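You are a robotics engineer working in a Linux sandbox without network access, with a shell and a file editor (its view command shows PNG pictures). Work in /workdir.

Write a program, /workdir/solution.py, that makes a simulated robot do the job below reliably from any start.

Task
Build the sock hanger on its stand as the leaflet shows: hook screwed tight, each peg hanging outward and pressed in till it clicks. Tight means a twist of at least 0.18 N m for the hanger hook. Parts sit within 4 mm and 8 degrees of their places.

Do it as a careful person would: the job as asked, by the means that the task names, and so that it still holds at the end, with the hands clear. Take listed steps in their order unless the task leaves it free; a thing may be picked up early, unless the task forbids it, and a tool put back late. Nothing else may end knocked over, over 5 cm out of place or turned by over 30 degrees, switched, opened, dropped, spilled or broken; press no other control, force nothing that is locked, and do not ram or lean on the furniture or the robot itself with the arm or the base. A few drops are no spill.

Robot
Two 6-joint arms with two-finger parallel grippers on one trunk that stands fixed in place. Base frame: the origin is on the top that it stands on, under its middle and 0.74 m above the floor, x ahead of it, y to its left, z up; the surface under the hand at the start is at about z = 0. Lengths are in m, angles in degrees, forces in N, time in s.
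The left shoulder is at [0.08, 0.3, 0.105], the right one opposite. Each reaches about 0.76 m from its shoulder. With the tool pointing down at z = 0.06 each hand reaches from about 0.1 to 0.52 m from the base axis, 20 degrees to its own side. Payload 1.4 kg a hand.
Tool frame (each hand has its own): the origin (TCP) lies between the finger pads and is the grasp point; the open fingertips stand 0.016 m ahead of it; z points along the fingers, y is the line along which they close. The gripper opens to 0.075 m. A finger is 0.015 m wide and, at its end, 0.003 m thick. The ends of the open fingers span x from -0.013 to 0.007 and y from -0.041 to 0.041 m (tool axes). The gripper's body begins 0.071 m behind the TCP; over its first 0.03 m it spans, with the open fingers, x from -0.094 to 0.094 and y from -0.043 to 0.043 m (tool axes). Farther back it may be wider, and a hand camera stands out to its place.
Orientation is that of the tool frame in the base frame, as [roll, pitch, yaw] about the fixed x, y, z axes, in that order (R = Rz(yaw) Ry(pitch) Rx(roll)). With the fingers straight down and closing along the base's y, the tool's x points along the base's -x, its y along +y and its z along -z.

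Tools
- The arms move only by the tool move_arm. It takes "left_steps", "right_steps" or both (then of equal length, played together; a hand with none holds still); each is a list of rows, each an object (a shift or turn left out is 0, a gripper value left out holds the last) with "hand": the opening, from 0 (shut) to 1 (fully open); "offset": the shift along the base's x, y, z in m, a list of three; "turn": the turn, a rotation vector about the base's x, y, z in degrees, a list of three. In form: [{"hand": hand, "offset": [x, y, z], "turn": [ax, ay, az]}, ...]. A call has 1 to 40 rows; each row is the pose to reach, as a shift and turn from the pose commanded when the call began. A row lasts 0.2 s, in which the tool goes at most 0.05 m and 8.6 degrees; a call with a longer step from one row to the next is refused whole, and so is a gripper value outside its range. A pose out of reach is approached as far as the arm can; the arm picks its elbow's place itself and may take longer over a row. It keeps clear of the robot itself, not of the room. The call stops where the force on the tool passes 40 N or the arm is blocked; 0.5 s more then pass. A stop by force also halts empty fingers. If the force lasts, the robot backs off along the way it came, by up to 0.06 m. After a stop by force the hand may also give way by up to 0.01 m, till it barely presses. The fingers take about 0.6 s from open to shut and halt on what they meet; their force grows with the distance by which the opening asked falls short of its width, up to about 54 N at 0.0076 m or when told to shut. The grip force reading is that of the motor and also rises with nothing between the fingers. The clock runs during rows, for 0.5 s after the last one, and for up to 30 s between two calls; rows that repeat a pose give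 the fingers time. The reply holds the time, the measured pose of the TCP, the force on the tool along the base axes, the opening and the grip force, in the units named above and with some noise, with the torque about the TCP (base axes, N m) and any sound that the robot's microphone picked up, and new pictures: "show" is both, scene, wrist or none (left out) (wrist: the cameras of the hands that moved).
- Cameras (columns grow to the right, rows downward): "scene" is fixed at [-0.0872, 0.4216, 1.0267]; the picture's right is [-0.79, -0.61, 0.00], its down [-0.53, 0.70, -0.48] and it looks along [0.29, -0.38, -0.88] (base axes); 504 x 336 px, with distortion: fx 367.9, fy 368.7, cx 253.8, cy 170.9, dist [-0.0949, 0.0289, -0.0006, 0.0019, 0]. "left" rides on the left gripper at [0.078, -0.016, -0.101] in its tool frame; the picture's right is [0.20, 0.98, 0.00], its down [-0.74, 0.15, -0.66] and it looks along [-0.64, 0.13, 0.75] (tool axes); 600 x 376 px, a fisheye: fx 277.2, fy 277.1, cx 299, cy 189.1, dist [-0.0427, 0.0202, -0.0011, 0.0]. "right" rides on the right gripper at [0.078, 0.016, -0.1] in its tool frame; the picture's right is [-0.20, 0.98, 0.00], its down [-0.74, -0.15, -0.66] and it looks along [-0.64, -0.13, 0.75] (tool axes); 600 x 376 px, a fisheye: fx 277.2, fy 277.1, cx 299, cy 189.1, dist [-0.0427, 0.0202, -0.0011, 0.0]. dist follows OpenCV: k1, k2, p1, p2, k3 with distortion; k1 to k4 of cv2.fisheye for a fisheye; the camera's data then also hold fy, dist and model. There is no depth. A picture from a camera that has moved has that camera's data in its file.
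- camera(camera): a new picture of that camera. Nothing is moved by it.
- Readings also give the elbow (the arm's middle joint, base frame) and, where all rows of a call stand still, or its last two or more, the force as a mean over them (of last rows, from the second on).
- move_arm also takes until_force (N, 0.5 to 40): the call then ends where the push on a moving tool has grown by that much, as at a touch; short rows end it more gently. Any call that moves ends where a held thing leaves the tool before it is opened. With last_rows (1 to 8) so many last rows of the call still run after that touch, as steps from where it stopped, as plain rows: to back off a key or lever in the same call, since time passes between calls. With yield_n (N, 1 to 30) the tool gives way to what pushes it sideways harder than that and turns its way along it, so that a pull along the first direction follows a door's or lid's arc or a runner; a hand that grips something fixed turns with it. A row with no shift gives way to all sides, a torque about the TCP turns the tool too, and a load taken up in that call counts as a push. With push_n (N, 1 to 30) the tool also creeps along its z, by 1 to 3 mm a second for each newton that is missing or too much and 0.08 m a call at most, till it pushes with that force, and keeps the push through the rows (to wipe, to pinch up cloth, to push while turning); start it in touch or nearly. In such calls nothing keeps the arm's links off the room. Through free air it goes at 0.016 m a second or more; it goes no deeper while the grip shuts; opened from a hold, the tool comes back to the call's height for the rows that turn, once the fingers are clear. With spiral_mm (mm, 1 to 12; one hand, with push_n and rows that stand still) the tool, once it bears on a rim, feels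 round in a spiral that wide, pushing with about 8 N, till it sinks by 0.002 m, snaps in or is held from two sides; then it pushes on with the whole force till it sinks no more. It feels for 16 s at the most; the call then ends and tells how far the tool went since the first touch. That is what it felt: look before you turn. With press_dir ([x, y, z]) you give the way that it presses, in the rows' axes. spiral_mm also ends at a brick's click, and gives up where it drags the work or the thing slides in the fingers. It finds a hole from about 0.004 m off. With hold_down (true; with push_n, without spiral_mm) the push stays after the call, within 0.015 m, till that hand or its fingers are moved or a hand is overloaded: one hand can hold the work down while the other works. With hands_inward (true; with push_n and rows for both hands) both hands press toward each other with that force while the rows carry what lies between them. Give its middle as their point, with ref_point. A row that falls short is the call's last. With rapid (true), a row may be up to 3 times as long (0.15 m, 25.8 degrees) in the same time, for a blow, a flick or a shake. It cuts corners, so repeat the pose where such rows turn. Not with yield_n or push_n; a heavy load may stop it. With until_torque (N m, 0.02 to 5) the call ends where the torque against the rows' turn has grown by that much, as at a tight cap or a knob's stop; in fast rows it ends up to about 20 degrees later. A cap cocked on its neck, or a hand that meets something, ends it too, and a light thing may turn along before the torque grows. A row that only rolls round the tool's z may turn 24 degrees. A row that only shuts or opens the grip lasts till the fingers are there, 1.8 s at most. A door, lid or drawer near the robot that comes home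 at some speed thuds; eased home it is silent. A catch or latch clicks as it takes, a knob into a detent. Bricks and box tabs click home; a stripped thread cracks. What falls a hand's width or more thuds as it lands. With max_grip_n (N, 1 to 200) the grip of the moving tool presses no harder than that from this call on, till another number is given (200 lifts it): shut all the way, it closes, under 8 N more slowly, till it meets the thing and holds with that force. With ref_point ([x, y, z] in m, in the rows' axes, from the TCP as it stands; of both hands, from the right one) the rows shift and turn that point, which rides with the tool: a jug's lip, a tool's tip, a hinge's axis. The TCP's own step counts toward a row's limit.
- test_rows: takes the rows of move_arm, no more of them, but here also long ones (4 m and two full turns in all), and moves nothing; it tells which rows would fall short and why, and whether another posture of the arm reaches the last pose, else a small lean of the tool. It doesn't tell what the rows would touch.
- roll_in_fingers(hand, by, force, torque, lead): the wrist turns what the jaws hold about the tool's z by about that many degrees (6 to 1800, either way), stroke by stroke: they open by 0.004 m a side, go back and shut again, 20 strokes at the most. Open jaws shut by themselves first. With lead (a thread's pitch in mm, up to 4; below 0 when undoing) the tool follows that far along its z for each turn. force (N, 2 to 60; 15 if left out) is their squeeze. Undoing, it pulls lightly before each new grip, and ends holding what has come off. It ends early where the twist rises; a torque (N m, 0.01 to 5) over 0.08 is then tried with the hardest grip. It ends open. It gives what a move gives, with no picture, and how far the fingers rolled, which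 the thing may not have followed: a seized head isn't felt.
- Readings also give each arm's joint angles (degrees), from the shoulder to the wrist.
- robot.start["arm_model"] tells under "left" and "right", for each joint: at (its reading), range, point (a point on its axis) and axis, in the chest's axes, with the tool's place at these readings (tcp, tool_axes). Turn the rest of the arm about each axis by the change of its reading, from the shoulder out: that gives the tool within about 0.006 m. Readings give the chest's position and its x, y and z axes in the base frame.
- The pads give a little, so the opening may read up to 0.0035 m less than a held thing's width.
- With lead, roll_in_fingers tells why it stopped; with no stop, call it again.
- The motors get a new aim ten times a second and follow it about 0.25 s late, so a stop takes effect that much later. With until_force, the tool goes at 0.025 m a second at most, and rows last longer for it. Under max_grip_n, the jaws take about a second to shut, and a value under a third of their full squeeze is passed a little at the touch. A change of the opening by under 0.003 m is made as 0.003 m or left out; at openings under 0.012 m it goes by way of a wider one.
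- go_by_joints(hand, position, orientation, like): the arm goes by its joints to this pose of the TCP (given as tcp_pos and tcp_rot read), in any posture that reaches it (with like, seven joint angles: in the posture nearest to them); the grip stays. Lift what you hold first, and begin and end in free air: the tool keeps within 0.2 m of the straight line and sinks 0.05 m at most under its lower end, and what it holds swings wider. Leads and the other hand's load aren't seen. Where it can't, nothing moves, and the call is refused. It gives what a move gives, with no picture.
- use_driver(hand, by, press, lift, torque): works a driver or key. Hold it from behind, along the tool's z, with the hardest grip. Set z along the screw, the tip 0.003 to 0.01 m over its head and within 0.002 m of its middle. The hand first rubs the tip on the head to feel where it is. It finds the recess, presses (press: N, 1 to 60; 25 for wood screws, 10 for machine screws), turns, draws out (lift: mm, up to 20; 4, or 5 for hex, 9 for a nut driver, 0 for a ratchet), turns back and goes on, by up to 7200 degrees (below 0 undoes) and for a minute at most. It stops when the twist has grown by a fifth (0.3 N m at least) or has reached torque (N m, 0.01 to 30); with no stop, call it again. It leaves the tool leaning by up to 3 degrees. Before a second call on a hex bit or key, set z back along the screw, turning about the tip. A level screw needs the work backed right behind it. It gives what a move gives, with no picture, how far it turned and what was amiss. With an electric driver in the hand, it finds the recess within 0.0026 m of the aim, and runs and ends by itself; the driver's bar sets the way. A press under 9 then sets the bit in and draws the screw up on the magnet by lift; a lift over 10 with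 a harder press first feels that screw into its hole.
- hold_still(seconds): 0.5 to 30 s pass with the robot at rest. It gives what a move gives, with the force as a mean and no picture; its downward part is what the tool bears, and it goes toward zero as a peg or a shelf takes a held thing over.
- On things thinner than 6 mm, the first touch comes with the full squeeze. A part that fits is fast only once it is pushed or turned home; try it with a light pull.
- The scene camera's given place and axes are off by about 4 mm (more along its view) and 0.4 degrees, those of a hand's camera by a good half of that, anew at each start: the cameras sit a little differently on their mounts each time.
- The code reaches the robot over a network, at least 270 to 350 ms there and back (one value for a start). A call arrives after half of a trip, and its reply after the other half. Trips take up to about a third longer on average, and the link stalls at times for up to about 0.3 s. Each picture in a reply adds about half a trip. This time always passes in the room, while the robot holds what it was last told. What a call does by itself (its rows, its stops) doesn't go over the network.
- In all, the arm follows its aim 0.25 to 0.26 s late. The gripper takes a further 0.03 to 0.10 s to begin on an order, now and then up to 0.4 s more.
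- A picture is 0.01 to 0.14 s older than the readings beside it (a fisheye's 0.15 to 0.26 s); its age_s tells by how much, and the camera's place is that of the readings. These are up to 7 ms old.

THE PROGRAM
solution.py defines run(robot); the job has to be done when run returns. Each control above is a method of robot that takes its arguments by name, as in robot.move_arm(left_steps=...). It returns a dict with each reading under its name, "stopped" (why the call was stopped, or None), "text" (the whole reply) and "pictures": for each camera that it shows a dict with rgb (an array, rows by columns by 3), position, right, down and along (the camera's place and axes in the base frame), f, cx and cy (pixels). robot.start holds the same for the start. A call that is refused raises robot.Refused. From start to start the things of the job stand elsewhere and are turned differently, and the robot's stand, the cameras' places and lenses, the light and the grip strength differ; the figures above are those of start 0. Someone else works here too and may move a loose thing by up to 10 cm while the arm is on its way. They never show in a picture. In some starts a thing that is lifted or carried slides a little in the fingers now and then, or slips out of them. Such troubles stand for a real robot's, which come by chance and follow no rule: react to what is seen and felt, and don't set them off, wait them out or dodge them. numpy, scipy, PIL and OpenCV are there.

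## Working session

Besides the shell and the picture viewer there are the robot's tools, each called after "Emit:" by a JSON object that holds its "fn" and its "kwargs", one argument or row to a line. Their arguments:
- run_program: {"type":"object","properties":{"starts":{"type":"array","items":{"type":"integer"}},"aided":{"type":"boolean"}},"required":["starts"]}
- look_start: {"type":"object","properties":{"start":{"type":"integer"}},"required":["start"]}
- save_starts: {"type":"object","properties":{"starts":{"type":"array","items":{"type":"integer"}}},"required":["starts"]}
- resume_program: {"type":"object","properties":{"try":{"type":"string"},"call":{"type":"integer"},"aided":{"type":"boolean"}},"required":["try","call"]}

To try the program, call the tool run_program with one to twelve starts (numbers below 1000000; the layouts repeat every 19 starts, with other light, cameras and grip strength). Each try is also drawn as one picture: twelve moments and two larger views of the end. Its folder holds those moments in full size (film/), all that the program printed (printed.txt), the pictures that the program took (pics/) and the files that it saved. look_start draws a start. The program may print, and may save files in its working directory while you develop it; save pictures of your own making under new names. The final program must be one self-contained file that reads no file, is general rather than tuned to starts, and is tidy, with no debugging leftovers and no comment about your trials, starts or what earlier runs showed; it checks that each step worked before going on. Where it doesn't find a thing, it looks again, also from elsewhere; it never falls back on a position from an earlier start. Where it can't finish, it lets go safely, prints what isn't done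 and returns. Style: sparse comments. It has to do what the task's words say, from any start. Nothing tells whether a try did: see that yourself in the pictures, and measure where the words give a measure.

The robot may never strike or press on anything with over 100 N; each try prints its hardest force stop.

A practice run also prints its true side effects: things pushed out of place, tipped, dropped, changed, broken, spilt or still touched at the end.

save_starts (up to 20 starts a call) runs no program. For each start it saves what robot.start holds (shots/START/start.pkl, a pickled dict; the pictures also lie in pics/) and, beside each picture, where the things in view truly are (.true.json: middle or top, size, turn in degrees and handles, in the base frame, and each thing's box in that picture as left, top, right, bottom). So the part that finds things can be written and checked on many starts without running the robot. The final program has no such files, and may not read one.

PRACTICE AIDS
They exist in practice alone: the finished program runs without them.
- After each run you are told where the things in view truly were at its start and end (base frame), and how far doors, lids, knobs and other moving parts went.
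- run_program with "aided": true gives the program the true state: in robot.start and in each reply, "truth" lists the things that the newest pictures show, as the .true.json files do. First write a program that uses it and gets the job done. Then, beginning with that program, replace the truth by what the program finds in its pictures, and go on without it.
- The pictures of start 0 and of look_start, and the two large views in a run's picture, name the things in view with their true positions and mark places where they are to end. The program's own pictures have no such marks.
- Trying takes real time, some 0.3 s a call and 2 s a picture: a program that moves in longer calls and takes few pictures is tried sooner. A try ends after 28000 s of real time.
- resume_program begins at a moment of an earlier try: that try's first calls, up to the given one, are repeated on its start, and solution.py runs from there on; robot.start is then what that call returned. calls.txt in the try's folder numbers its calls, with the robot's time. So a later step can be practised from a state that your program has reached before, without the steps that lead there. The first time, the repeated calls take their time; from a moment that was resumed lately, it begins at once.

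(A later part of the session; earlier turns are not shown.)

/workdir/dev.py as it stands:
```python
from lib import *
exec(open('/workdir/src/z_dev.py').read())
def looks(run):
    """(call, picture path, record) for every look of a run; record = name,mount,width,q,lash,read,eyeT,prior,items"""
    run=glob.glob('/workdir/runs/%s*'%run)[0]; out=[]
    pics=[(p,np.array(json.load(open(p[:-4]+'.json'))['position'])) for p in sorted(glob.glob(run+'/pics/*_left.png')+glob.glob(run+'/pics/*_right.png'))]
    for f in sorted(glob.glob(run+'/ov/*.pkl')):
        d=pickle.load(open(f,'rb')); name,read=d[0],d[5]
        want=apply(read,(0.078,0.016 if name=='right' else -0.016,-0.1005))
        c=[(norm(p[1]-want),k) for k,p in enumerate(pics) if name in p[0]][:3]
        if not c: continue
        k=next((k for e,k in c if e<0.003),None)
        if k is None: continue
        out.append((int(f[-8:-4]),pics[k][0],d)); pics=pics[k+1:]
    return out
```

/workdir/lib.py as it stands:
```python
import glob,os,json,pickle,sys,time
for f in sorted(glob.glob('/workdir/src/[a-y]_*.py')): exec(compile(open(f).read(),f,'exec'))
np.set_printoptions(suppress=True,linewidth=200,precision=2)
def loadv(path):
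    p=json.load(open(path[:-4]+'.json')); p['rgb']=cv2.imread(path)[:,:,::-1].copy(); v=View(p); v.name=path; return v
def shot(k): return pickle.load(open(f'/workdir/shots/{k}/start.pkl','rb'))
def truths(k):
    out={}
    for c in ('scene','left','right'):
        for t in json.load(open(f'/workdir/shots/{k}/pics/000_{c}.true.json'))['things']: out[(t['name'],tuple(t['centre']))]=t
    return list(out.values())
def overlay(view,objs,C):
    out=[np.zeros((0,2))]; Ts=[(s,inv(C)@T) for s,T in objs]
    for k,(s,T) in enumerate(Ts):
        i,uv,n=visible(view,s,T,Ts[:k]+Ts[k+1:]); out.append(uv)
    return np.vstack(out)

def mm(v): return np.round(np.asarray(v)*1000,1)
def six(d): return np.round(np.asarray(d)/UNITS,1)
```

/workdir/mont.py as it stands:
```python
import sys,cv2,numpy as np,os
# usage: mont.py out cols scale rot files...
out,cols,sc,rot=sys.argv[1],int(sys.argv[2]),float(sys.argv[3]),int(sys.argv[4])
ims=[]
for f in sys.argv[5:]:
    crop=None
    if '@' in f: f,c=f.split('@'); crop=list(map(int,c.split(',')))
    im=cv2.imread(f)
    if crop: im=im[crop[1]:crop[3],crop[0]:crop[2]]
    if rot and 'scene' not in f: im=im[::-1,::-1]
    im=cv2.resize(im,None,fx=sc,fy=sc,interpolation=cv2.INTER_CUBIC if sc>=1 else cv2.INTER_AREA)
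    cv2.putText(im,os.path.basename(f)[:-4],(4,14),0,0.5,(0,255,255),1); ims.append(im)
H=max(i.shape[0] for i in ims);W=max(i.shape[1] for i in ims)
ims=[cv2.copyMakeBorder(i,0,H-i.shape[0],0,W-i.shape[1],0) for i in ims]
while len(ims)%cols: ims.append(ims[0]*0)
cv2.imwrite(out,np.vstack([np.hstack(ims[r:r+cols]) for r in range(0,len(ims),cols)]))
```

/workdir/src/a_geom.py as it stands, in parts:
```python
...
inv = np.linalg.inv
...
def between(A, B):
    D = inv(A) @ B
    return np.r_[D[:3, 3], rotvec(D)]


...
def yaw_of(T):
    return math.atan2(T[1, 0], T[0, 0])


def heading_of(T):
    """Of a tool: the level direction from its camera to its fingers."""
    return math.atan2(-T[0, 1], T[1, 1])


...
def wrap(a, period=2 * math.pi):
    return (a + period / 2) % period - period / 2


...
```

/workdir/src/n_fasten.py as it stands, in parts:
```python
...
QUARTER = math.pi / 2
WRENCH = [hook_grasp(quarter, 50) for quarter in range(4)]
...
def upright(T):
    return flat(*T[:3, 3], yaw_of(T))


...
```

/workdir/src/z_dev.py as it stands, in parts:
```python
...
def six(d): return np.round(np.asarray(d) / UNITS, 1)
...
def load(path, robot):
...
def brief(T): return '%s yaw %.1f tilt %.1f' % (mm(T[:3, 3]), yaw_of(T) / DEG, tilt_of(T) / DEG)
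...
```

View /workdir/runs/034_start9154/film.png

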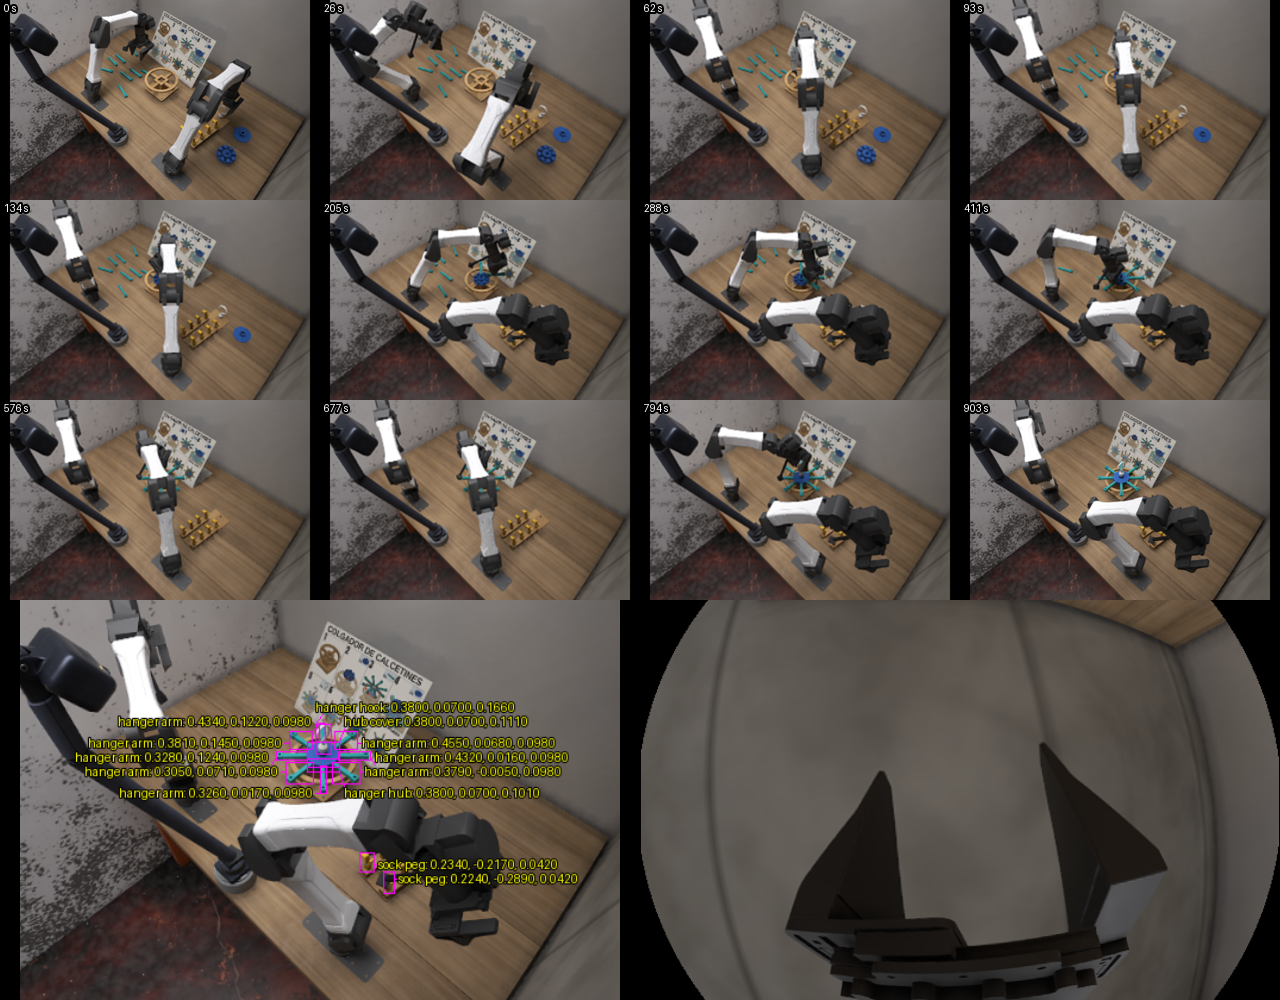

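```bash
cd /workdir && cat src/i_world.py; sed -n 95,274p src/g_hand.py
```

```text
# ---------------------------------------------------------------- what stands where

ON_TABLE = doubt(8, 8, 0.15, 0.1, 0.1, 10)
ASKEW = doubt(4, 4, 4, 7, 7, 7)
GLIMPSED = 0.3


def on_table(spots):
    return (spots[:, 0] > 0.0) & (spots[:, 0] < 0.75) & (np.abs(spots[:, 1]) < 0.8)


class Thing:
    """A part or a fixture. While it is held, T is its pose in the tool's frame; racked is its pose in the rack's;
    others are further poses that it may be in; an upset one may lie on any side;
    offset is how far it is felt to be from where it is seen."""

    def __init__(self, shape, T, kind=None, cov=None):
        self.shape, self.T, self.kind, self.cov = shape, T, kind, cov
        self.racked = self.taken = self.grasp = self.hand = self.slot = None
        self.fast = self.borne = self.askew = self.upset = False
        self.sure, self.tried, self.others, self.offset = 0.0, [], [], np.zeros(3)

    @property
    def built(self):
        return self.slot is not None

    def middle(self):
        return apply(self.T, self.shape.middle)

    def felt(self):
        return pose(self.offset) @ self.T

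    def lookalikes(self):
        """An arm looks much the same on each of its sides, and end for end."""
        if self.kind is not ARMS or self.askew:
            return []
        poses = [ARMS.rested(self.T, rest) for rest in ARMS.rests if self.upset and rest is not ARMS.nearest_rest(self.T)]
        return poses + [swung(T, self.middle(), math.pi) for T in poses + [self.T]]

    def coincides(self, other):
        within = min(a.shape.distance(apply(inv(a.T), b.middle())[None], 0.01) for a, b in ((self, other), (other, self)))
        return within < 0.004 or norm(self.middle() - other.middle()) < 0.02

    def hold(self):
        """Its grasp as it really is."""
        grasp = copy.copy(self.grasp)
        grasp.T = inv(self.T)
        return grasp

    def body(self, cov):
        """For fitting; the doubt is along upright axes through its middle."""
        return Body(self.shape, self.T, cov, pivot=inv(self.T) @ flat(*self.middle(), yaw_of(self.T)))


class World:
    def __init__(self, hands):
        self.hands, self.things, self.lost = hands, [], []
        self.stand = self.leaflet = self.rack = None
        self.sides = np.array([-0.42, 0.42])

    def of(self, kind, built=None):
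        return [t for t in self.things if t.kind is kind and built in (None, t.built)]

    def fixtures(self):
        return [t for t in (self.stand, self.leaflet, self.rack) if t]

    def standing(self, but=()):
        return [t for t in self.fixtures() + self.things if t.hand is None and t not in but]

    def blockers(self, but=()):
        return [Body(t.shape, t.T) for t in self.standing(but)]

    def mask_robot(self, view, camera, hands):
        view.free[view.cover([(s, inv(camera) @ T) for h in hands for s, T in h.links()], 1)] = 0

    def find_sides(self, view):
        """How far the table is seen to go to the right and to the left; a wall may stand there."""
        x, y = np.mgrid[0.0:0.7:0.01, -1.0:1.0:0.005]
        uv = view.project(apply(inv(view.T), np.stack([x, y, 0 * x], -1)))
        r, g, b = np.log(view.sample(view.soft, uv) + 6).transpose(2, 0, 1)
        free = view.is_free(uv)
        middle = free & (np.abs(y) < 0.3) & (x < 0.45)
        wood = free & (np.abs(r - b - np.median((r - b)[middle])) < 0.15) & (np.abs(r - g - np.median((r - g)[middle])) < 0.07)
        table = y[0][wood.sum(0) >= np.maximum(5, 0.35 * free.sum(0))]
        if len(table):
            self.sides = np.array([min(self.sides[0], table.min()), max(self.sides[1], table.max())])

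    def scan(self, view, eye, shape, places, yaws, cov, tries=4):
        """The best fit of something that stands on the table at one of many places."""
        use = np.flatnonzero(shape.N1[:, 2] + shape.N2[:, 2] > (0.3 if shape is STAND else -2))
        use = use[::1 + len(use) // 90]
        M, found = inv(eye.T) @ batch_poses(np.c_[places, np.zeros((len(places), 4))]), []
        for yaw in yaws:
            R = rot(UP * yaw)
            gain = nearness(view, M, shape.P[use] @ R.T, shape.along[use] @ R.T, None, 2.0)
            for _ in range(tries):
                k = np.argmax(gain)
                found.append((gain[k], flat(*places[k], 0, yaw)))
                gain[norm(places - places[k], axis=1) < 0.02] = 0
        bodies = [Body(shape, T, cov) for _, T in sorted(found, key=lambda f: -f[0])[:2 * tries]]
        body = max(bodies, key=lambda b: search(view, eye, [b], b, self.blockers(), count=60, rounds=5, blur=3))
        body.prior = body.T.copy()
        refine(view, eye, [body], self.blockers())
        return body

    def find_fixtures(self, view, eye):
        def grid(x0, x1, y0, y1, step):
            return np.mgrid[x0:x1:step, y0:y1:step].reshape(2, -1).T

        if not self.stand:
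            body = self.scan(view, eye, STAND, grid(0.2, 0.62, -0.45, 0.5, 0.007), np.array([0, 30, -30]) * DEG,
                             doubt(6, 6, 0.1, 0.01, 0.01, 12))
            if body.score < 0.55:
                return
            self.stand = Thing(STAND, flat(*body.T[:2, 3], 0, wrap(yaw_of(body.T), 90 * DEG)))
        x, y = self.stand.T[:2, 3]
        if not self.leaflet:
            body = self.scan(view, eye, LEAFLET, grid(x + 0.08, x + 0.3, y - 0.25, y + 0.25, 0.005),
                             np.arange(-15, 16, 2) * DEG, doubt(4, 4, 0.1, 0.01, 0.01, 1.5))
            if body.score < 0.4:
                return
            self.leaflet = Thing(LEAFLET, flat(*body.T[:2, 3], 0, yaw_of(body.T)), cov=doubt(3, 3, 0.1, 0.1, 0.1, 0.7))
        if not self.rack:
            self.find_rack(view, eye)

    def unexplained(self, view, eye, colour, but=()):
        """The pixels of a colour that nothing known accounts for."""
        known = [(t.shape, t.T) for t in self.standing(but) if t.shape.colour == colour or t is self.leaflet]
        known += [(t.shape, t.hand.T @ t.T) for t in self.things if t.hand]
        return (view.colour(colour) > 0.5) & (view.free > 0) & ~view.cover([(s, inv(eye.T) @ T) for s, T in known], 2)

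    def find_rack(self, view, eye):
        v, u = np.nonzero(self.unexplained(view, eye, "yellow"))
        spots = view.on_level(eye.T, np.c_[u, v], 0.055)[:, :2] if len(u) else np.zeros((0, 2))
        spots = spots[on_table(spots)]
        if len(spots) < 60:
            return
        shapes = [(RACK, np.eye(4)), (HOOK, HOOK_ON_RACK)] + [(PEG, L) for L in PEGS_IN_RACK]
        middle, cov = shift(0.05, 0.075, 0), doubt(20, 30, 0.1, 0.01, 0.01, 7)
        bodies = [Body(shapes, flat(*np.median(spots, 0), 0, yaw) @ inv(middle), cov, pivot=middle)
                  for yaw in np.arange(0, 360, 15) * DEG]
        bodies = sorted(bodies, key=lambda b: -search(view, eye, [b], b, count=80, rounds=3, blur=3))[:4]
        for body in bodies:
            body.prior = body.T.copy()
            search(view, eye, [body], body, cov=doubt(6, 25, 0.1, 0.01, 0.01, 3), blur=3)
        body = max(bodies, key=lambda b: refine(view, eye, [b]))
        if body.score > 0.35:
            self.rack = Thing(RACK, flat(*body.T[:2, 3], 0, yaw_of(body.T)), cov=doubt(4, 4, 0.1, 0.1, 0.1, 1))
            for shape, L in shapes[1:]:
                self.things.append(Thing(shape, self.rack.T @ L, PEGS if shape is PEG else HOOKS))
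                self.things[-1].racked, self.things[-1].sure = L, 0.8

    def judge(self, view, eye, body, blob, blockers):
        """How well a fitted body explains a patch of colour and the edges in it, and how much of it shows."""
        whole = view.cover(body.placed(eye))
        own = whole & (view.free > 0) & (blob | ~view.cover([p for b in blockers for p in b.placed(eye)], 2))
        drawn = np.ones(blob.shape, np.uint8)
        for part in edge_points(view, eye, [body], blockers)[0]:
            u, v = np.rint(part[2]).astype(int).T
            drawn[v, u] = 0
        near = cv2.distanceTransform(drawn, cv2.DIST_L2, 3)
        edges = view.edge_pixels() & (cv2.dilate(blob.astype(np.uint8), np.ones((3, 3))) > 0) & (view.free > 0)
        explained = np.mean(near[edges] < 3) if edges.any() else 0.0
        match = (body.score * explained * (own & blob).sum() / max(1, (own | blob).sum())) ** (1 / 3)
        return match, (own & blob).sum() / max(1, whole.sum())

    def rests(self, kind):
        """How a part may lie on the table: as it was laid out, or on any side once one of its kind may have fallen."""
        racked = kind in (HOOKS, PEGS)
        if any(t.kind is kind and (racked or t.taken is not None) for t in self.lost):
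            return kind.rests
        return [] if racked else kind.rests[:1]

    def identify(self, view, eye, blob, kinds, but=()):
        """The part that fits a patch of colour best, resting on the table or lying askew near where one was lost."""
        v, u = np.nonzero(blob)
        blockers, best, solid = self.blockers(but), (0.0, None), Obstacles((t.shape, t.T) for t in self.fixtures())
        props = Obstacles((t.shape, t.T) for t in self.standing(but))
        for kind in kinds:
            trials, rests = [], self.rests(kind)
            for rest in rests:
                middle = apply(rest, kind.shape.middle)
                spots = view.on_level(eye.T, np.c_[u, v], middle[2])[:, :2]
                centre = spots.mean(0)
                pixel = norm(np.r_[centre, 0] - eye.T[:3, 3]) / view.f[0]
                if not on_table(centre[None])[0] or not 0.3 < norm(spots - centre, axis=1).max() / kind.shape.radius < 2.2:
                    continue
                for yaw in np.arange(0, kind.period + 1e-6 if rest is kind.rests[0] else 7, 15 * DEG)[:24]:
                    thing = Thing(kind.shape, flat(*centre, 0, yaw) @ shift(-middle[0], -middle[1], 0) @ rest, kind)
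                    body = thing.body(ON_TABLE)
                    trials.append((search(view, eye, [body], body, count=40, rounds=3, blur=max(2.0, 0.004 / pixel)), thing, body))
            trials = sorted(trials, key=lambda t: -t[0])[:4 + len(rests)]
            for old in self.lost[-4:] if view.fisheye else ():
                if old.kind is kind and view.cover([(kind.shape, inv(eye.T) @ old.T)], 8)[blob].any():
                    for _ in range(4):
                        thing = Thing(kind.shape, old.T, kind)
                        body, thing.askew = thing.body(ASKEW), True
                        trials.append((search(view, eye, [body], body, blockers, blur=8), thing, body))
            for _, thing, body in trials:
                body.prior = body.T.copy()
                search(view, eye, [body], body, blockers, 0.15 * body.cov, count=60, rounds=5, blur=3)
                refine(view, eye, [body], blockers, reaches=(3, 2))
                match, shown = self.judge(view, eye, body, blob, blockers)
                if thing.askew:
                    match -= 0.03 + max(0.0, -0.003 - lowest([(kind.shape, body.T)])) / 0.01
                    match -= props.gap([(kind.shape, body.T)], 0.005) > 0.004
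                elif view.fisheye and solid.gap([(kind.shape, body.T)], 0.001, -0.003) < -0.003:
                    match -= 0.2
                if match > best[0]:
                    thing.T, thing.sure, thing.upset = body.T, match * min(1.0, shown + 0.15), len(rests) > 1
                    if thing.upset and not view.fisheye:
                        thing.sure = min(thing.sure, GLIMPSED)
                    best = match, thing
        return best[1] if best[0] > 0.6 else None

    def discover(self, view, eye):
        """Adds the parts that show in a picture and are missing or only guessed at so far."""
        still = Body([], eye.T)
        for colour in HUES + ("white",) * view.fisheye:
            kinds = [k for k in KINDS if k.shape.colour == colour and sum(t.sure > 0.7 for t in self.of(k)) < k.count]
            if not any(map(self.rests, kinds)):
                continue
            guessed = [t for t in self.things if t.kind in kinds and t.sure <= 0.7]
            n, labels, stats, _ = cv2.connectedComponentsWithStats(self.unexplained(view, still, colour, guessed).astype(np.uint8))
            for k in sorted(range(1, n), key=lambda k: -stats[k, 4])[:12]:
                thing = self.identify(view, still, labels == k, kinds, guessed) if stats[k, 4] >= 25 else None
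                if thing:
                    self.add(thing)

    def add(self, thing):
        same = [t for t in self.things if t.shape.colour == thing.shape.colour and t.hand is None and t.coincides(thing)]
        if all(t.sure < thing.sure and not t.built for t in same):
            thing.upset = thing.upset and all(t.upset or norm(between(t.T, thing.T)[3:]) > 10 * DEG for t in same)
            self.things = [t for t in self.things if t not in same] + [thing]
            if len(self.of(thing.kind)) > thing.kind.count:
                self.things.remove(min(self.of(thing.kind, False), key=lambda t: t.sure))

    def lose(self, thing):
        self.things.remove(thing)
        self.lost.append(thing)

    def missing(self):
        return [kind for kind in KINDS if len(self.of(kind)) < kind.count]

    def complete(self):
        return all(sum(t.sure > 0.7 for t in self.of(k)) == k.count for k in KINDS)
        J = back @ np.vstack([np.cross(axes, T[:3, 3] - points).T, axes.T])
        base = np.block([[np.eye(3), np.cross(np.eye(3), T[:3, 3] - self.chain.base).T], [np.zeros((3, 3)), np.eye(3)]])
        self.slope = np.hstack([back @ base, J, np.eye(6), J * load, J * self.lash, np.eye(6)])
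        cov = self.slope @ self.cov @ self.slope.T + doubt(0.1, 0.1, 0.1, 0.04, 0.04, 0.04)
        return Body([], T @ self.mount, cov, pivot=inv(self.mount))

    def learn(self, eye):
        gain = self.cov @ self.slope.T @ inv(eye.cov)
        self.error = self.error + gain @ eye.off()
        self.cov = self.cov - gain @ (eye.cov - eye.left) @ gain.T

    def fingers(self, opening):
        return [(shapes[side], shift(0, side * opening / 2, 0)) for shapes in (FINGERS, FINGER_BASES) for side in (1, -1)]

    def shapes(self, T, opening):
        own = self.fingers(opening) + [(WRIST, np.eye(4)), (CAMERA_ROD, np.eye(4)), (CAMERA, self.mount)]
        return [(s, T @ L) for s, L in own]

    def posture(self, T=None):
        q = None if T is None else self.reach(T, 1)[1]
        return self.q if q is None else q

    def links(self, T=None):
        arm = [(LINK, F) for F in self.chain.links(self.posture(T))[1:3]]
        return self.shapes(self.T if T is None else T, self.opening) + arm

    def balls(self, T=None):
        return self.chain.balls(self.posture(T))

    def width(self):
        return max(self.opening, self.thing.grasp.width) if self.thing else self.opening

    def view(self, reply):
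        view = View(reply["pictures"][self.name])
        own = self.fingers(self.width()) + [(WRIST, np.eye(4))]
        view.free[view.cover([(s, inv(self.mount) @ L) for s, L in own], 3)] = 0
        return view

    def find_fingers(self, reply):
        """Learns the camera's place on the gripper from the empty fingers in a picture."""
        view = View(reply["pictures"][self.name])
        view.free[280:] = 0
        eye = Body([], self.mount, self.mount_cov)
        fingers = [Body(self.fingers(self.opening)[:2], np.eye(4), weight=0.3)]
        search(view, eye, fingers, eye, count=150, blur=4)
        if refine(view, eye, fingers, reaches=(3, 2)) > 0.4:
            self.error[TOOL] += between(eye.T @ inv(self.mount), np.eye(4))
            self.mount, self.mount_cov = eye.T, eye.left + doubt(0.2, 0.2, 0.3, 0.01, 0.01, 0.01)

    def rows(self, poses, opening=None):
        rows = []
        for T in poses:
            row = {"offset": (T[:3, 3] - self.sent[:3, 3]).tolist(),
                   "turn": (rotvec(T[:3, :3] @ self.sent[:3, :3].T) / DEG).tolist()}
            rows.append(row if opening is None else dict(row, hand=min(1.0, max(0.0, opening / STROKE))))
        return rows

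    def send(self, poses, opening=None, picture=False, **options):
        """Commands poses (as readings) and returns the reply. A stop sets both arms' commands to their readings."""
        poses = list(poses) + [poses[-1]] * (2 if picture else 0)
        for k in range(0, len(poses), 40):
            part, last = poses[k:k + 40], k + 40 >= len(poses)
            shown = {"show": "wrist"} if picture and last else {}
            try:
                reply = self.robot.move_arm(**{f"{self.name}_steps": self.rows(part, opening)}, **shown, **options)
            except self.robot.Refused as refusal:
                raise Trouble(f"a move was refused: {refusal}") from None
            self.note(reply)
            self.asked = self.asked if opening is None else opening
            self.sent = part[-1]
            if reply["stopped"]:
                self.mate.note(reply)
                self.mate.anchor()
            elif "out of reach" in reply["text"]:
                reply = dict(reply, stopped="it can't go that way")
            if reply["stopped"]:
                self.anchor()
                break
        if self.thing and self.asked == 0 and self.opening < 0.4 * self.thing.grasp.width:
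            raise Lost(self.let_go(), "slipped out of the fingers")
        return reply

    def insist(self, reply):
        if reply["stopped"]:
            raise Trouble(f"the {self.name} arm was stopped: {reply['stopped']}")

    def anchor(self):
        self.sent, self.trim, self.drift = self.read.copy(), np.zeros(6), 1.0

    def take(self, thing, grasp, T):
        thing.T, thing.taken, thing.hand, thing.grasp, thing.slot, self.thing = T, T, self, grasp, None, thing
        thing.offset = np.zeros(3)

    def let_go(self):
        thing = self.thing
        thing.T, thing.hand, self.thing = self.T @ thing.T, None, None
        return thing

    def steps(self, goal, step=0.03, turn=7 * DEG, start=None):
        start = self.sent if start is None else start
        d = between(start, goal)
        n = int(max(norm(d[:3]) / step, norm(d[3:]) / turn)) + 1
        return [blend(start, goal, (k + 1) / n) for k in range(n)]

    def command(self, T):
        """What to command for a true pose, allowing for how the arm has lately fallen short."""
        read, q = self.reach(T)
        if self.chain.room(q) < min(0.0, self.chain.room(self.q)) - 0.5 * DEG:
            raise Trouble("a place is out of reach")
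        return pose(read[:3, 3] + self.trim[:3], rot(self.trim[3:]) @ read[:3, :3])

    def go(self, T, step=0.02, touching=False, **options):
        """Straight to a true pose."""
        self.trim *= math.exp(-norm(self.miss(T)) / 0.05)
        reply = self.send(self.steps(self.command(T), step), **options)
        if not touching and not reply["stopped"]:
            short = np.r_[-self.miss(T), rotvec(T[:3, :3] @ self.T[:3, :3].T)]
            self.trim = np.clip(self.trim + 0.7 * short, -TRIM, TRIM)
        return reply

    def wiggle(self, T, radius, point, twist=0.0, turns=3, **options):
        """Circles round a pose, first wider and then closer again, turning to and fro about a point of the tool."""
        poses, centre, start = [], pose(apply(T, point)), self.command(T) @ inv(T)
        for s in np.arange(1, 6 * turns + 1) / (6 * turns):
            size, a = math.sin(math.pi * s ** 1.5) ** 0.7 if s < 1 else 0.0, 2 * math.pi * turns * s
            move = flat(size * radius * math.cos(a), size * radius * math.sin(a), 0, size * twist * math.sin(1.5 * a))
            poses.append(start @ centre @ move @ inv(centre) @ T)
        return self.send(self.steps(poses[0]) + poses[1:], **options)

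    def sweep(self, T, centre, angle, **options):
        """From a pose round an upright axis."""
        n = int(abs(angle) / (8.3 * DEG)) + 1
        poses = [self.sent]
        for k in range(1, n + 1):
            poses += self.steps(self.command(swung(T, centre, angle * k / n)), turn=8.5 * DEG, start=poses[-1])
        return self.send(poses, **options)

    def loaded(self, q, force):
        """The joint angles to aim at for the soft joints to push straight down with the fingertips."""
        T, points, axes = self.chain.frames(q)
        return q - force * np.cross(axes, apply(T, TIP) - points)[:, 2] / STIFFNESS

    def give(self, q, force):
        return norm(between(self.chain.tool(q), self.chain.tool(self.loaded(q, force)))[:3])

    def bear(self, T, force):
        """From a touch at T, pushes down harder step by step till something snaps in or gives way.
        Tells whether it came to the full force."""
        snaps, lead = self.snaps, np.zeros(3)
        most = 0.088 / self.give(self.q, 1.0)  # an arm that rests farther from its aim counts as blocked
        for load in sorted({load if load > SNAP else min(load, most) for load in np.linspace(0, force, round(force / 4) + 1)}):
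            read = self.command(pose(lead) @ T)
            q = self.chain.solve(read)
            if q is None or self.chain.room(self.loaded(q, load)) < 0:
                return False
            goal = self.chain.tool(self.loaded(q, load)) @ inv(self.chain.tool(q)) @ read
            self.insist(self.send(self.steps(goal, 0.006, 2 * DEG)))
            miss = self.miss(T, TIP)
            if self.snaps > snaps or norm(miss / (5.5, 5.5, 13)) > MM:
                return False
            lead = np.r_[lead[:2] - 0.6 * miss[:2], miss[2]]
        return True

    def relax(self):
        self.send(self.steps(self.read, 0.02, 4 * DEG))

    def miss(self, T, point=(0, 0, 0)):
        return apply(self.T, point) - apply(T, point)

    def settle(self, T, within, point=(0, 0, 0), tries=5):
        """Goes on correcting till a point that rides with the tool is within so many millimetres."""
        for _ in range(tries):
            if norm(self.miss(T, point) / within) < MM and norm(between(self.T, T)[3:]) < 0.9 * DEG:
                return
            self.go(T)
        if norm(self.miss(T, point)) > 0.007 or norm(between(self.T, T)[3:]) > 5 * DEG:
            raise Trouble(f"the {self.name} hand does not get to its place")

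    def grip(self, opening, **options):
        return self.send([self.sent] * 2, opening, **options)
```

```bash
cd /workdir && d=runs/034_start9154/ov; python3 mont.py /tmp/m1.png 3 0.55 0 $d/0274_right.jpg $d/0281_right.jpg $d/0285_right.jpg $d/0289_left.jpg $d/0290_left.jpg $d/0310_left.jpg; for r in runs/02[4-9]* runs/03*; do echo "== $r"; grep -B3 -A12 -m1 "torque grew\|left the tool" $r/printed.txt | grep -E "STROKE|sweep|TIGHTEN|stopped in" | cut -c1-110; done
```

```text
== runs/024_start18
== runs/024_start47
== runs/025_start18
== runs/025_start47
== runs/026_start56
[298] STROKE [8, 0, 68]/0/50 z 0.3
[299]    sweep -90 Mz 0.18 open 7.5 F [4.5 6.8 4.3]
[300] STROKE [0, 8, 55]/90/50 z -0.0
[301]     move_arm stopped: stopped in row 7 (right hand): the torque grew by the amount asked; the commanded 
[301]    sweep -90 Mz -0.02 open 54.2 F [ 0.3 -0.4  0. ]
[302]    sweep -6 Mz 0.24 open 53.9 F [ 2.  -0.6  0.6]
[303]    sweep -6 Mz 0.31 open 53.9 F [-1.1 -2.   0.9]
[304]    sweep -6 Mz 0.5 open 53.9 F [ 1.  -3.4 -0.1]
[305]    sweep -6 Mz 0.35 open 53.9 F [ 0.7 -1.8 -0.7]
[306]    sweep -6 Mz 0.56 open 53.9 F [-2.6 -7.5  0.7]
[307]    sweep -6 Mz 0.48 open 53.7 F [-0.7 -4.7 -0.1]
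[309] TIGHTEN True
== runs/026_start66
[299]    sweep -91 Mz 0.11 open 7.3 F [-3.  -6.5 -4.3]
[301] STROKE [0, 8, 55]/90/50 z 0.7
[302]     move_arm stopped: stopped in row 10 (right hand): the torque grew by the amount asked; the commanded
[302]    sweep -89 Mz -0.07 open 54.5 F [2.  4.  2.3]
[303]    sweep -6 Mz 0.27 open 54.1 F [1.  0.6 0.1]
[304]    sweep -6 Mz 0.32 open 54.1 F [-1.3 -7.1 -0.9]
[305]    sweep -6 Mz 0.33 open 54.1 F [-3.2 -9.9 -3. ]
[306]    sweep -6 Mz 0.42 open 54.1 F [-0.2 -2.8 -0.8]
[308] TIGHTEN False
[311] STROKE [-8, 0, 68]/180/50 z 0.5
[312]     move_arm stopped: stopped in row 3 (right hand): the torque grew by the amount asked; the commanded 
[312]    sweep -93 Mz 0.08 open 7.3 F [-0.1 -0.6 -0.6]
[313]    sweep -6 Mz 0.43 open 7.6 F [4.9 2.  1.8]
[314]    sweep -6 Mz 0.58 open 7.6 F [8.  3.5 3.3]
== runs/027_start107
== runs/027_start111
== runs/028_start3812
[275] STROKE [8, 0, 68]/0/50 z 0.3
[276]    sweep -90 Mz 0.18 open 7.6 F [-2.3 -3.7  0.5]
[277] STROKE [0, 8, 55]/90/50 z -0.0
[278]     move_arm stopped: stopped in row 7 (left hand): the torque grew by the amount asked; the commanded p
[278]    sweep -90 Mz 0.0 open 54.5 F [-0.4 -1.1 -0.7]
[279]    sweep -6 Mz 0.25 open 54.1 F [-1.4 -2.5  0.2]
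[280]    sweep -6 Mz 0.34 open 54.1 F [-0.2 -2.2  0.1]
[281]    sweep -6 Mz 0.5 open 54.1 F [-2.5 -2.4  0. ]
[282]    sweep -6 Mz 0.43 open 54.1 F [-2.  -3.1  0.7]
[284] TIGHTEN True
== runs/028_start5927
[290] STROKE [8, 0, 68]/0/50 z 0.2
[291]    sweep -90 Mz 0.24 open 7.3 F [-3.7 -9.2  0.4]
[292] STROKE [0, 8, 55]/90/50 z -0.2
[293]     move_arm stopped: stopped in row 7 (right hand): the torque grew by the amount asked; the commanded 
[293]    sweep -91 Mz -0.04 open 54.2 F [ 0.4  0.1 -0.7]
[294]    sweep -6 Mz 0.28 open 54.2 F [ 2.  -1.   1.1]
[295]    sweep -6 Mz 0.32 open 54.2 F [ 0.3 -2.3 -0.3]
[296]    sweep -6 Mz 0.36 open 54.2 F [-1.5 -4.5  0.2]
[297]    sweep -6 Mz 0.55 open 54.2 F [-2.8 -7.3  0.7]
[298]    sweep -6 Mz 0.47 open 54.2 F [-0.2 -4.9 -0.8]
[300] TIGHTEN True
== runs/029_start5726
[276] STROKE [8, 0, 68]/0/50 z 0.6
[277]    sweep -90 Mz 0.14 open 7.4 F [3.3 4.6 2.8]
[278] STROKE [0, 8, 55]/90/50 z 0.2
[279]     move_arm stopped: stopped in row 8 (right hand): the torque grew by the amount asked; the commanded 
[279]    sweep -90 Mz 0.01 open 54.2 F [ 0.7 -0.4  0.4]
[280]    sweep -6 Mz 0.35 open 54.2 F [-0.5 -3.3 -0.9]
[281]    sweep -6 Mz 0.16 open 54.2 F [-4.4 -4.9 -1.1]
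[282]    sweep -6 Mz 0.53 open 54.2 F [-2.9 -8.8  0.4]
[283]    sweep -6 Mz 0.46 open 54.2 F [ 2.9 -0.5  0.1]
[285] TIGHTEN True
== runs/029_start7621
[257] STROKE [8, 0, 68]/0/50 z 0.0
[258]    sweep -90 Mz 0.19 open 7.6 F [-4.9 -2.9  0.3]
[259] STROKE [0, 8, 55]/90/50 z -0.4
[260]     move_arm stopped: stopped in row 7 (left hand): the torque grew by the amount asked; the commanded p
[260]    sweep -90 Mz -0.03 open 54.4 F [0.5 0.4 1.7]
[261]    sweep -6 Mz 0.31 open 54.4 F [-1.4 -2.9  0.4]
[262]    sweep -6 Mz 0.44 open 54.4 F [-1.7 -3.2  0.5]
[263]    sweep -6 Mz 0.43 open 54.4 F [-2.  -3.   0.1]
[265] TIGHTEN True
== runs/030_start7621
== runs/031_start6330
[257] STROKE [8, 0, 68]/0/50 z 0.4
[258]    sweep -89 Mz 0.16 open 7.6 F [-2.8 -8.3  0. ]
[259] STROKE [0, 8, 55]/90/50 z -0.0
[260]     move_arm stopped: stopped in row 8 (right hand): the torque grew by the amount asked; the commanded 
[260]    sweep -90 Mz -0.02 open 54.4 F [1.2 0.9 0.5]
[261]    sweep -6 Mz 0.31 open 54.0 F [-1.1 -2.9  0.5]
[262]    sweep -6 Mz 0.24 open 54.0 F [ 1.1 -0.1  0.8]
[263]    sweep -6 Mz 0.4 open 54.0 F [-2.8 -7.2  0.6]
[264]    sweep -6 Mz 0.42 open 54.0 F [-0.4 -3.   0.4]
[265]    sweep -6 Mz 0.57 open 54.0 F [-0.7 -6.8 -0.5]
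[266]    sweep -6 Mz 0.55 open 54.0 F [-1.2 -5.6 -0.4]
[268] TIGHTEN True
== runs/031_start7613
[266] STROKE [8, 0, 68]/0/50 z 0.4
[267]    sweep -91 Mz 0.18 open 7.3 F [-3.2 -2.6 -0.4]
[268] STROKE [0, 8, 55]/90/50 z 0.0
[269]     move_arm stopped: stopped in row 7 (left hand): the torque grew by the amount asked; the commanded p
[269]    sweep -90 Mz 0.01 open 54.5 F [-0.4  0.   0.9]
[270]    sweep -6 Mz 0.32 open 54.5 F [ 0.1 -1.3 -0.8]
[271]    sweep -6 Mz 0.36 open 54.5 F [-0.9 -2.  -2.9]
[272]    sweep -6 Mz 0.52 open 54.5 F [-3.  -3.4  1.2]
[273]    sweep -6 Mz 0.43 open 54.5 F [-0.6 -3.1  0.2]
[275] TIGHTEN True
== runs/032_start4756
[263]    sweep -89 Mz 0.07 open 7.5 F [ 2.   2.  -0.1]
[266] STROKE [0, 8, 55]/90/50 z 0.8
[267]     move_arm stopped: stopped in row 10 (right hand): the torque grew by the amount asked; the commanded
[267]    sweep -88 Mz -0.03 open 54.5 F [2.1 1.1 0.6]
[268]    sweep -6 Mz 0.32 open 54.2 F [-1.8 -6.4 -0.7]
[269]    sweep -6 Mz 0.42 open 54.2 F [-1.8 -9.6 -1.1]
[270]    sweep -6 Mz 0.35 open 54.2 F [2.1 3.5 0.8]
[271]    sweep -6 Mz 0.57 open 54.2 F [-1.3 -9.8 -1.3]
[273] TIGHTEN False
[276] STROKE [-8, 0, 68]/180/50 z 0.3
[277]     move_arm stopped: stopped in row 3 (right hand): the torque grew by the amount asked; the commanded 
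[277]    sweep -92 Mz 0.02 open 7.5 F [-2.  -2.1 -2.4]
[278]    sweep -6 Mz 0.63 open 7.5 F [9.5 4.2 6.6]
[279]    sweep -6 Mz 0.6 open 7.5 F [5.9 1.9 3.5]
== runs/032_start8940
[266] STROKE [8, 0, 68]/0/50 z 0.5
[267]    sweep -90 Mz 0.2 open 7.6 F [-0.5 -8.   0.3]
[268] STROKE [0, 8, 55]/90/50 z 0.1
[269]     move_arm stopped: stopped in row 7 (right hand): the torque grew by the amount asked; the commanded 
[269]    sweep -90 Mz -0.02 open 53.2 F [-0.3 -1.  -0.4]
[270]    sweep -6 Mz 0.34 open 52.6 F [-0.1 -1.5 -0.3]
[271]    sweep -6 Mz 0.47 open 52.6 F [-1.5 -3.3  0.7]
[272]    sweep -6 Mz 0.44 open 52.6 F [ 0.4 -1.4  0.2]
[274] TIGHTEN True
== runs/033_start6335
[269]    sweep -91 Mz 0.13 open 7.7 F [-1.3 -4.3  0.1]
[271] STROKE [0, 8, 55]/90/50 z 0.1
[272]     move_arm stopped: stopped in row 8 (right hand): the torque grew by the amount asked; the commanded 
[272]    sweep -90 Mz 0.02 open 54.2 F [1.5 1.5 0.6]
[273]    sweep -6 Mz 0.34 open 54.2 F [ 0.4 -2.7  0. ]
[274]    sweep -6 Mz 0.36 open 54.2 F [-0.4 -3.   0.3]
[275]    sweep -6 Mz 0.45 open 54.2 F [ 0.4 -0.8  0.1]
[276]    sweep -6 Mz 0.51 open 54.2 F [-1.2 -3.9  0.8]
[278] TIGHTEN True
== runs/033_start7934
[265] STROKE [8, 0, 68]/0/50 z 0.7
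[266]    sweep -90 Mz 0.15 open 7.5 F [-3.8 -7.5  0.1]
[267] STROKE [0, 8, 55]/90/50 z 0.3
[268]     move_arm stopped: stopped in row 7 (right hand): the torque grew by the amount asked; the commanded 
[268]    sweep -91 Mz -0.07 open 54.5 F [-1.8 -0.8  0.5]
[269]    sweep -6 Mz 0.28 open 54.1 F [-0.6 -3.5  0.3]
[270]    sweep -6 Mz 0.28 open 54.1 F [-0.6 -1.5  1.2]
[271]    sweep -6 Mz 0.33 open 54.1 F [-0.5 -4.3 -1.3]
[272]    sweep -6 Mz 0.57 open 54.1 F [-0.9 -3.8  0.9]
[273]    sweep -6 Mz 0.43 open 54.1 F [-0.6 -5.3 -0.3]
[275] TIGHTEN True
== runs/034_start5201
[254] STROKE [8, 0, 68]/0/50 z 1.0
[255]    sweep -90 Mz 0.18 open 7.6 F [-3.  -8.4 -6.1]
[256] STROKE [0, 8, 55]/90/50 z 0.6
[257]     move_arm stopped: stopped in row 8 (right hand): the torque grew by the amount asked; the commanded 
[257]    sweep -90 Mz 0.01 open 54.4 F [-0.9  0.8  0. ]
[258]    sweep -6 Mz 0.31 open 54.4 F [-1.2 -2.5 -1.8]
[259]    sweep -6 Mz 0.5 open 54.4 F [5.  2.8 3.3]
[260]    sweep -6 Mz 0.35 open 54.4 F [-1.9 -5.4 -3.3]
[261]    sweep -6 Mz 0.48 open 54.4 F [-2.5 -5.5 -3.8]
[262]    sweep -6 Mz 0.49 open 54.4 F [-1.  -5.  -3.5]
[264] TIGHTEN True
== runs/034_start9154
[273]    sweep -90 Mz 0.17 open 7.6 F [-2.5 -5.5 -4.3]
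[276] STROKE [0, 8, 55]/90/50 z 0.4
[277]     move_arm stopped: stopped in row 12 (right hand): the held thing left the tool; the commanded pose i
[277]    sweep -89 Mz 0.01 open 49.8 F [1.  1.6 0.5]
[278]    sweep -6 Mz 0.14 open 6.9 F [1.3 4.5 4.6]
[280] TIGHTEN False
```

View /tmp/m1.png

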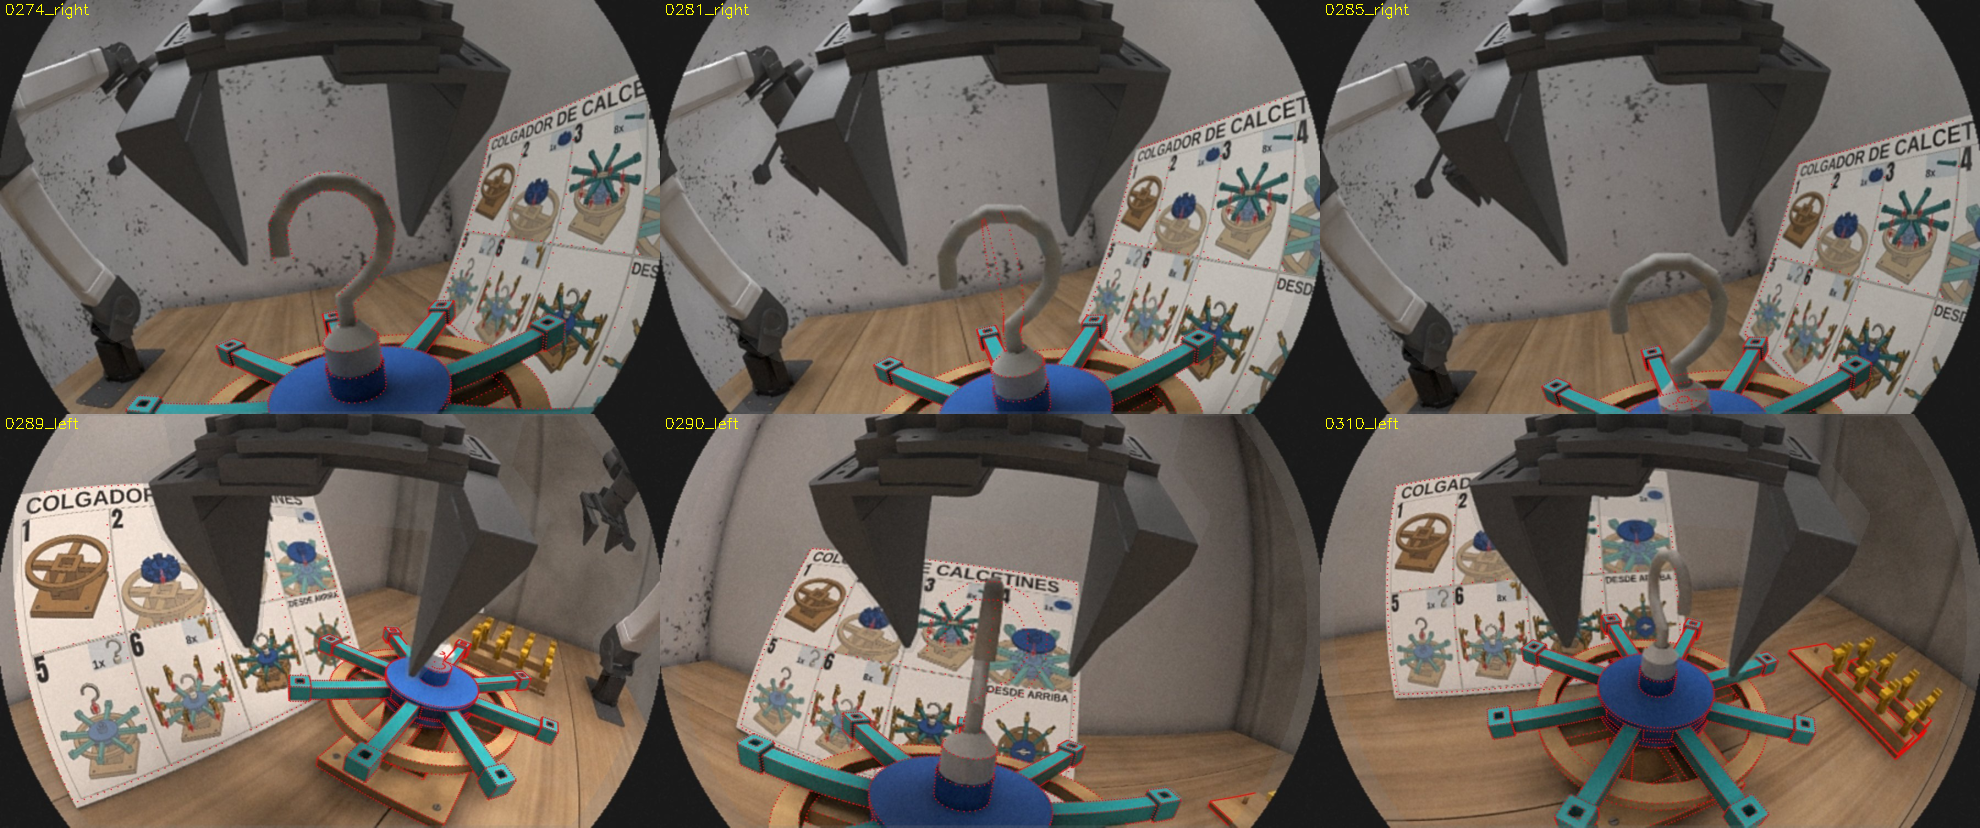

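```bash
cd /workdir && sed -n '262,282p' runs/034_start9154/calls.txt | cut -c1-260; sed -n '/^\[274\]/,/^\[281\]/p' runs/034_start9154/printed.txt | cut -c1-420; python3 - <<'EOF'
import sys; sys.path.insert(0,'.')
from dev import *
for n in (213,220,228,236,244,252,260,267,274,281):
    name,mount,w,q,lash,read,E,P,bs=pickle.load(open('runs/034_start9154/ov/%04d.pkl'%n,'rb'))
    H=[b for b in bs if b[0]=='hook'][0]; tool=E@inv(mount)
    k=round(wrap(heading_of(tool)-yaw_of(H[1]))/QUARTER)%4
    print(n,brief(H[1]),'%.2f'%H[3],k,'tool off',six(between(upright(H[1])@WRENCH[k].T,tool)))
EOF
grep -h "left the tool" runs/0[23]*/printed.txt | cut -c1-150 | head
```

```text
262 694.2 s move_arm
263 697.8 s move_arm
264 701.5 s move_arm
265 705.2 s move_arm
266 709.0 s move_arm
267 713.1 s move_arm
268 714.7 s move_arm
269 719.0 s move_arm
270 722.8 s move_arm
271 726.3 s move_arm
272 729.7 s move_arm
273 733.4 s move_arm
274 737.6 s move_arm
275 739.5 s move_arm
276 740.5 s move_arm
277 746.7 s move_arm
278 748.3 s move_arm
279 749.4 s move_arm
280 751.0 s move_arm
281 754.6 s move_arm
282 756.1 s move_arm
[274] look right eye [ 0.  -0.1 -0.2  0.  -0.   0.1] stand:0.88/162 leaf:0.59/138 hub:0.80/2 cover:0.86/130 arm:0.98/29 arm:0.87/172 arm:0.89/82 arm:0.81/76 arm:0.90/167 arm:0.85/166 hook:0.59/170 0.4s
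[276] STROKE [0, 8, 55]/90/50 z 0.4
[277]     move_arm stopped: stopped in row 12 (right hand): the held thing left the tool; the commanded pose is now the measured one ['stopped in row 12 (right hand): the held thing left the tool; the commanded pose is now the measured one']
[277]    sweep -89 Mz 0.01 open 49.8 F [1.  1.6 0.5]
[278]    sweep -6 Mz 0.14 open 6.9 F [1.3 4.5 4.6]
[280] TIGHTEN False
[281] look right eye [-0.1 -0.1 -0.2  0.1  0.   0.1] stand:0.86/144 leaf:0.58/146 cover:0.80/95 arm:0.86/172 arm:0.79/142 arm:0.89/170 arm:0.86/167 hook:0.39/142 0.3s
213 [381.2  71.9 128.2] yaw -86.6 tilt 1.3 0.64 1 tool off [-2.2 -1.2 -2.8 -6.  -0.4 -4.7]
220 [380.9  72.3 127.7] yaw 91.1 tilt 0.8 0.75 0 tool off [-1.2  2.3  1.8 -0.2 -0.   0.3]
228 [381.4  72.2 126.5] yaw -178.6 tilt 1.3 0.59 3 tool off [-0.9  0.8  1.4 -0.3 -0.3  0.1]
236 [381.2  71.8 125.7] yaw -88.3 tilt 0.5 0.74 2 tool off [-0.3  1.9  2.9  0.2 -0.1  0.7]
244 [381.1  71.5 124.6] yaw 0.6 tilt 0.7 0.61 1 tool off [ 1.5  1.2  0.9 -1.1 -0.5 -0.4]
252 [381.2  72.3 123.5] yaw 92.7 tilt 0.7 0.72 0 tool off [-2.5  2.7 -0.7  0.9 -0.4  1.1]
260 [381.4  71.8 122.7] yaw -177.7 tilt 0.9 0.58 3 tool off [-1.4  1.7  0.7 -0.4 -0.2  0.6]
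267 [381.3  72.1 121.6] yaw -87.5 tilt 0.5 0.74 2 tool off [-1.1  2.1  1.1  0.3 -0.3  0.7]
274 [381.2  71.5 121. ] yaw -0.0 tilt 1.0 0.59 1 tool off [-0.3  1.3  2.1 -1.6 -0.5 -0.8]
281 [381.5  72.9 120.1] yaw -93.8 tilt 0.3 0.39 2 tool off [-0.9  2.8 -0.6 -1.3 -0.3 -0.7]
[277]     move_arm stopped: stopped in row 12 (right hand): the held thing left the tool; the commanded pose is now the measured one ['stopped in row 
```

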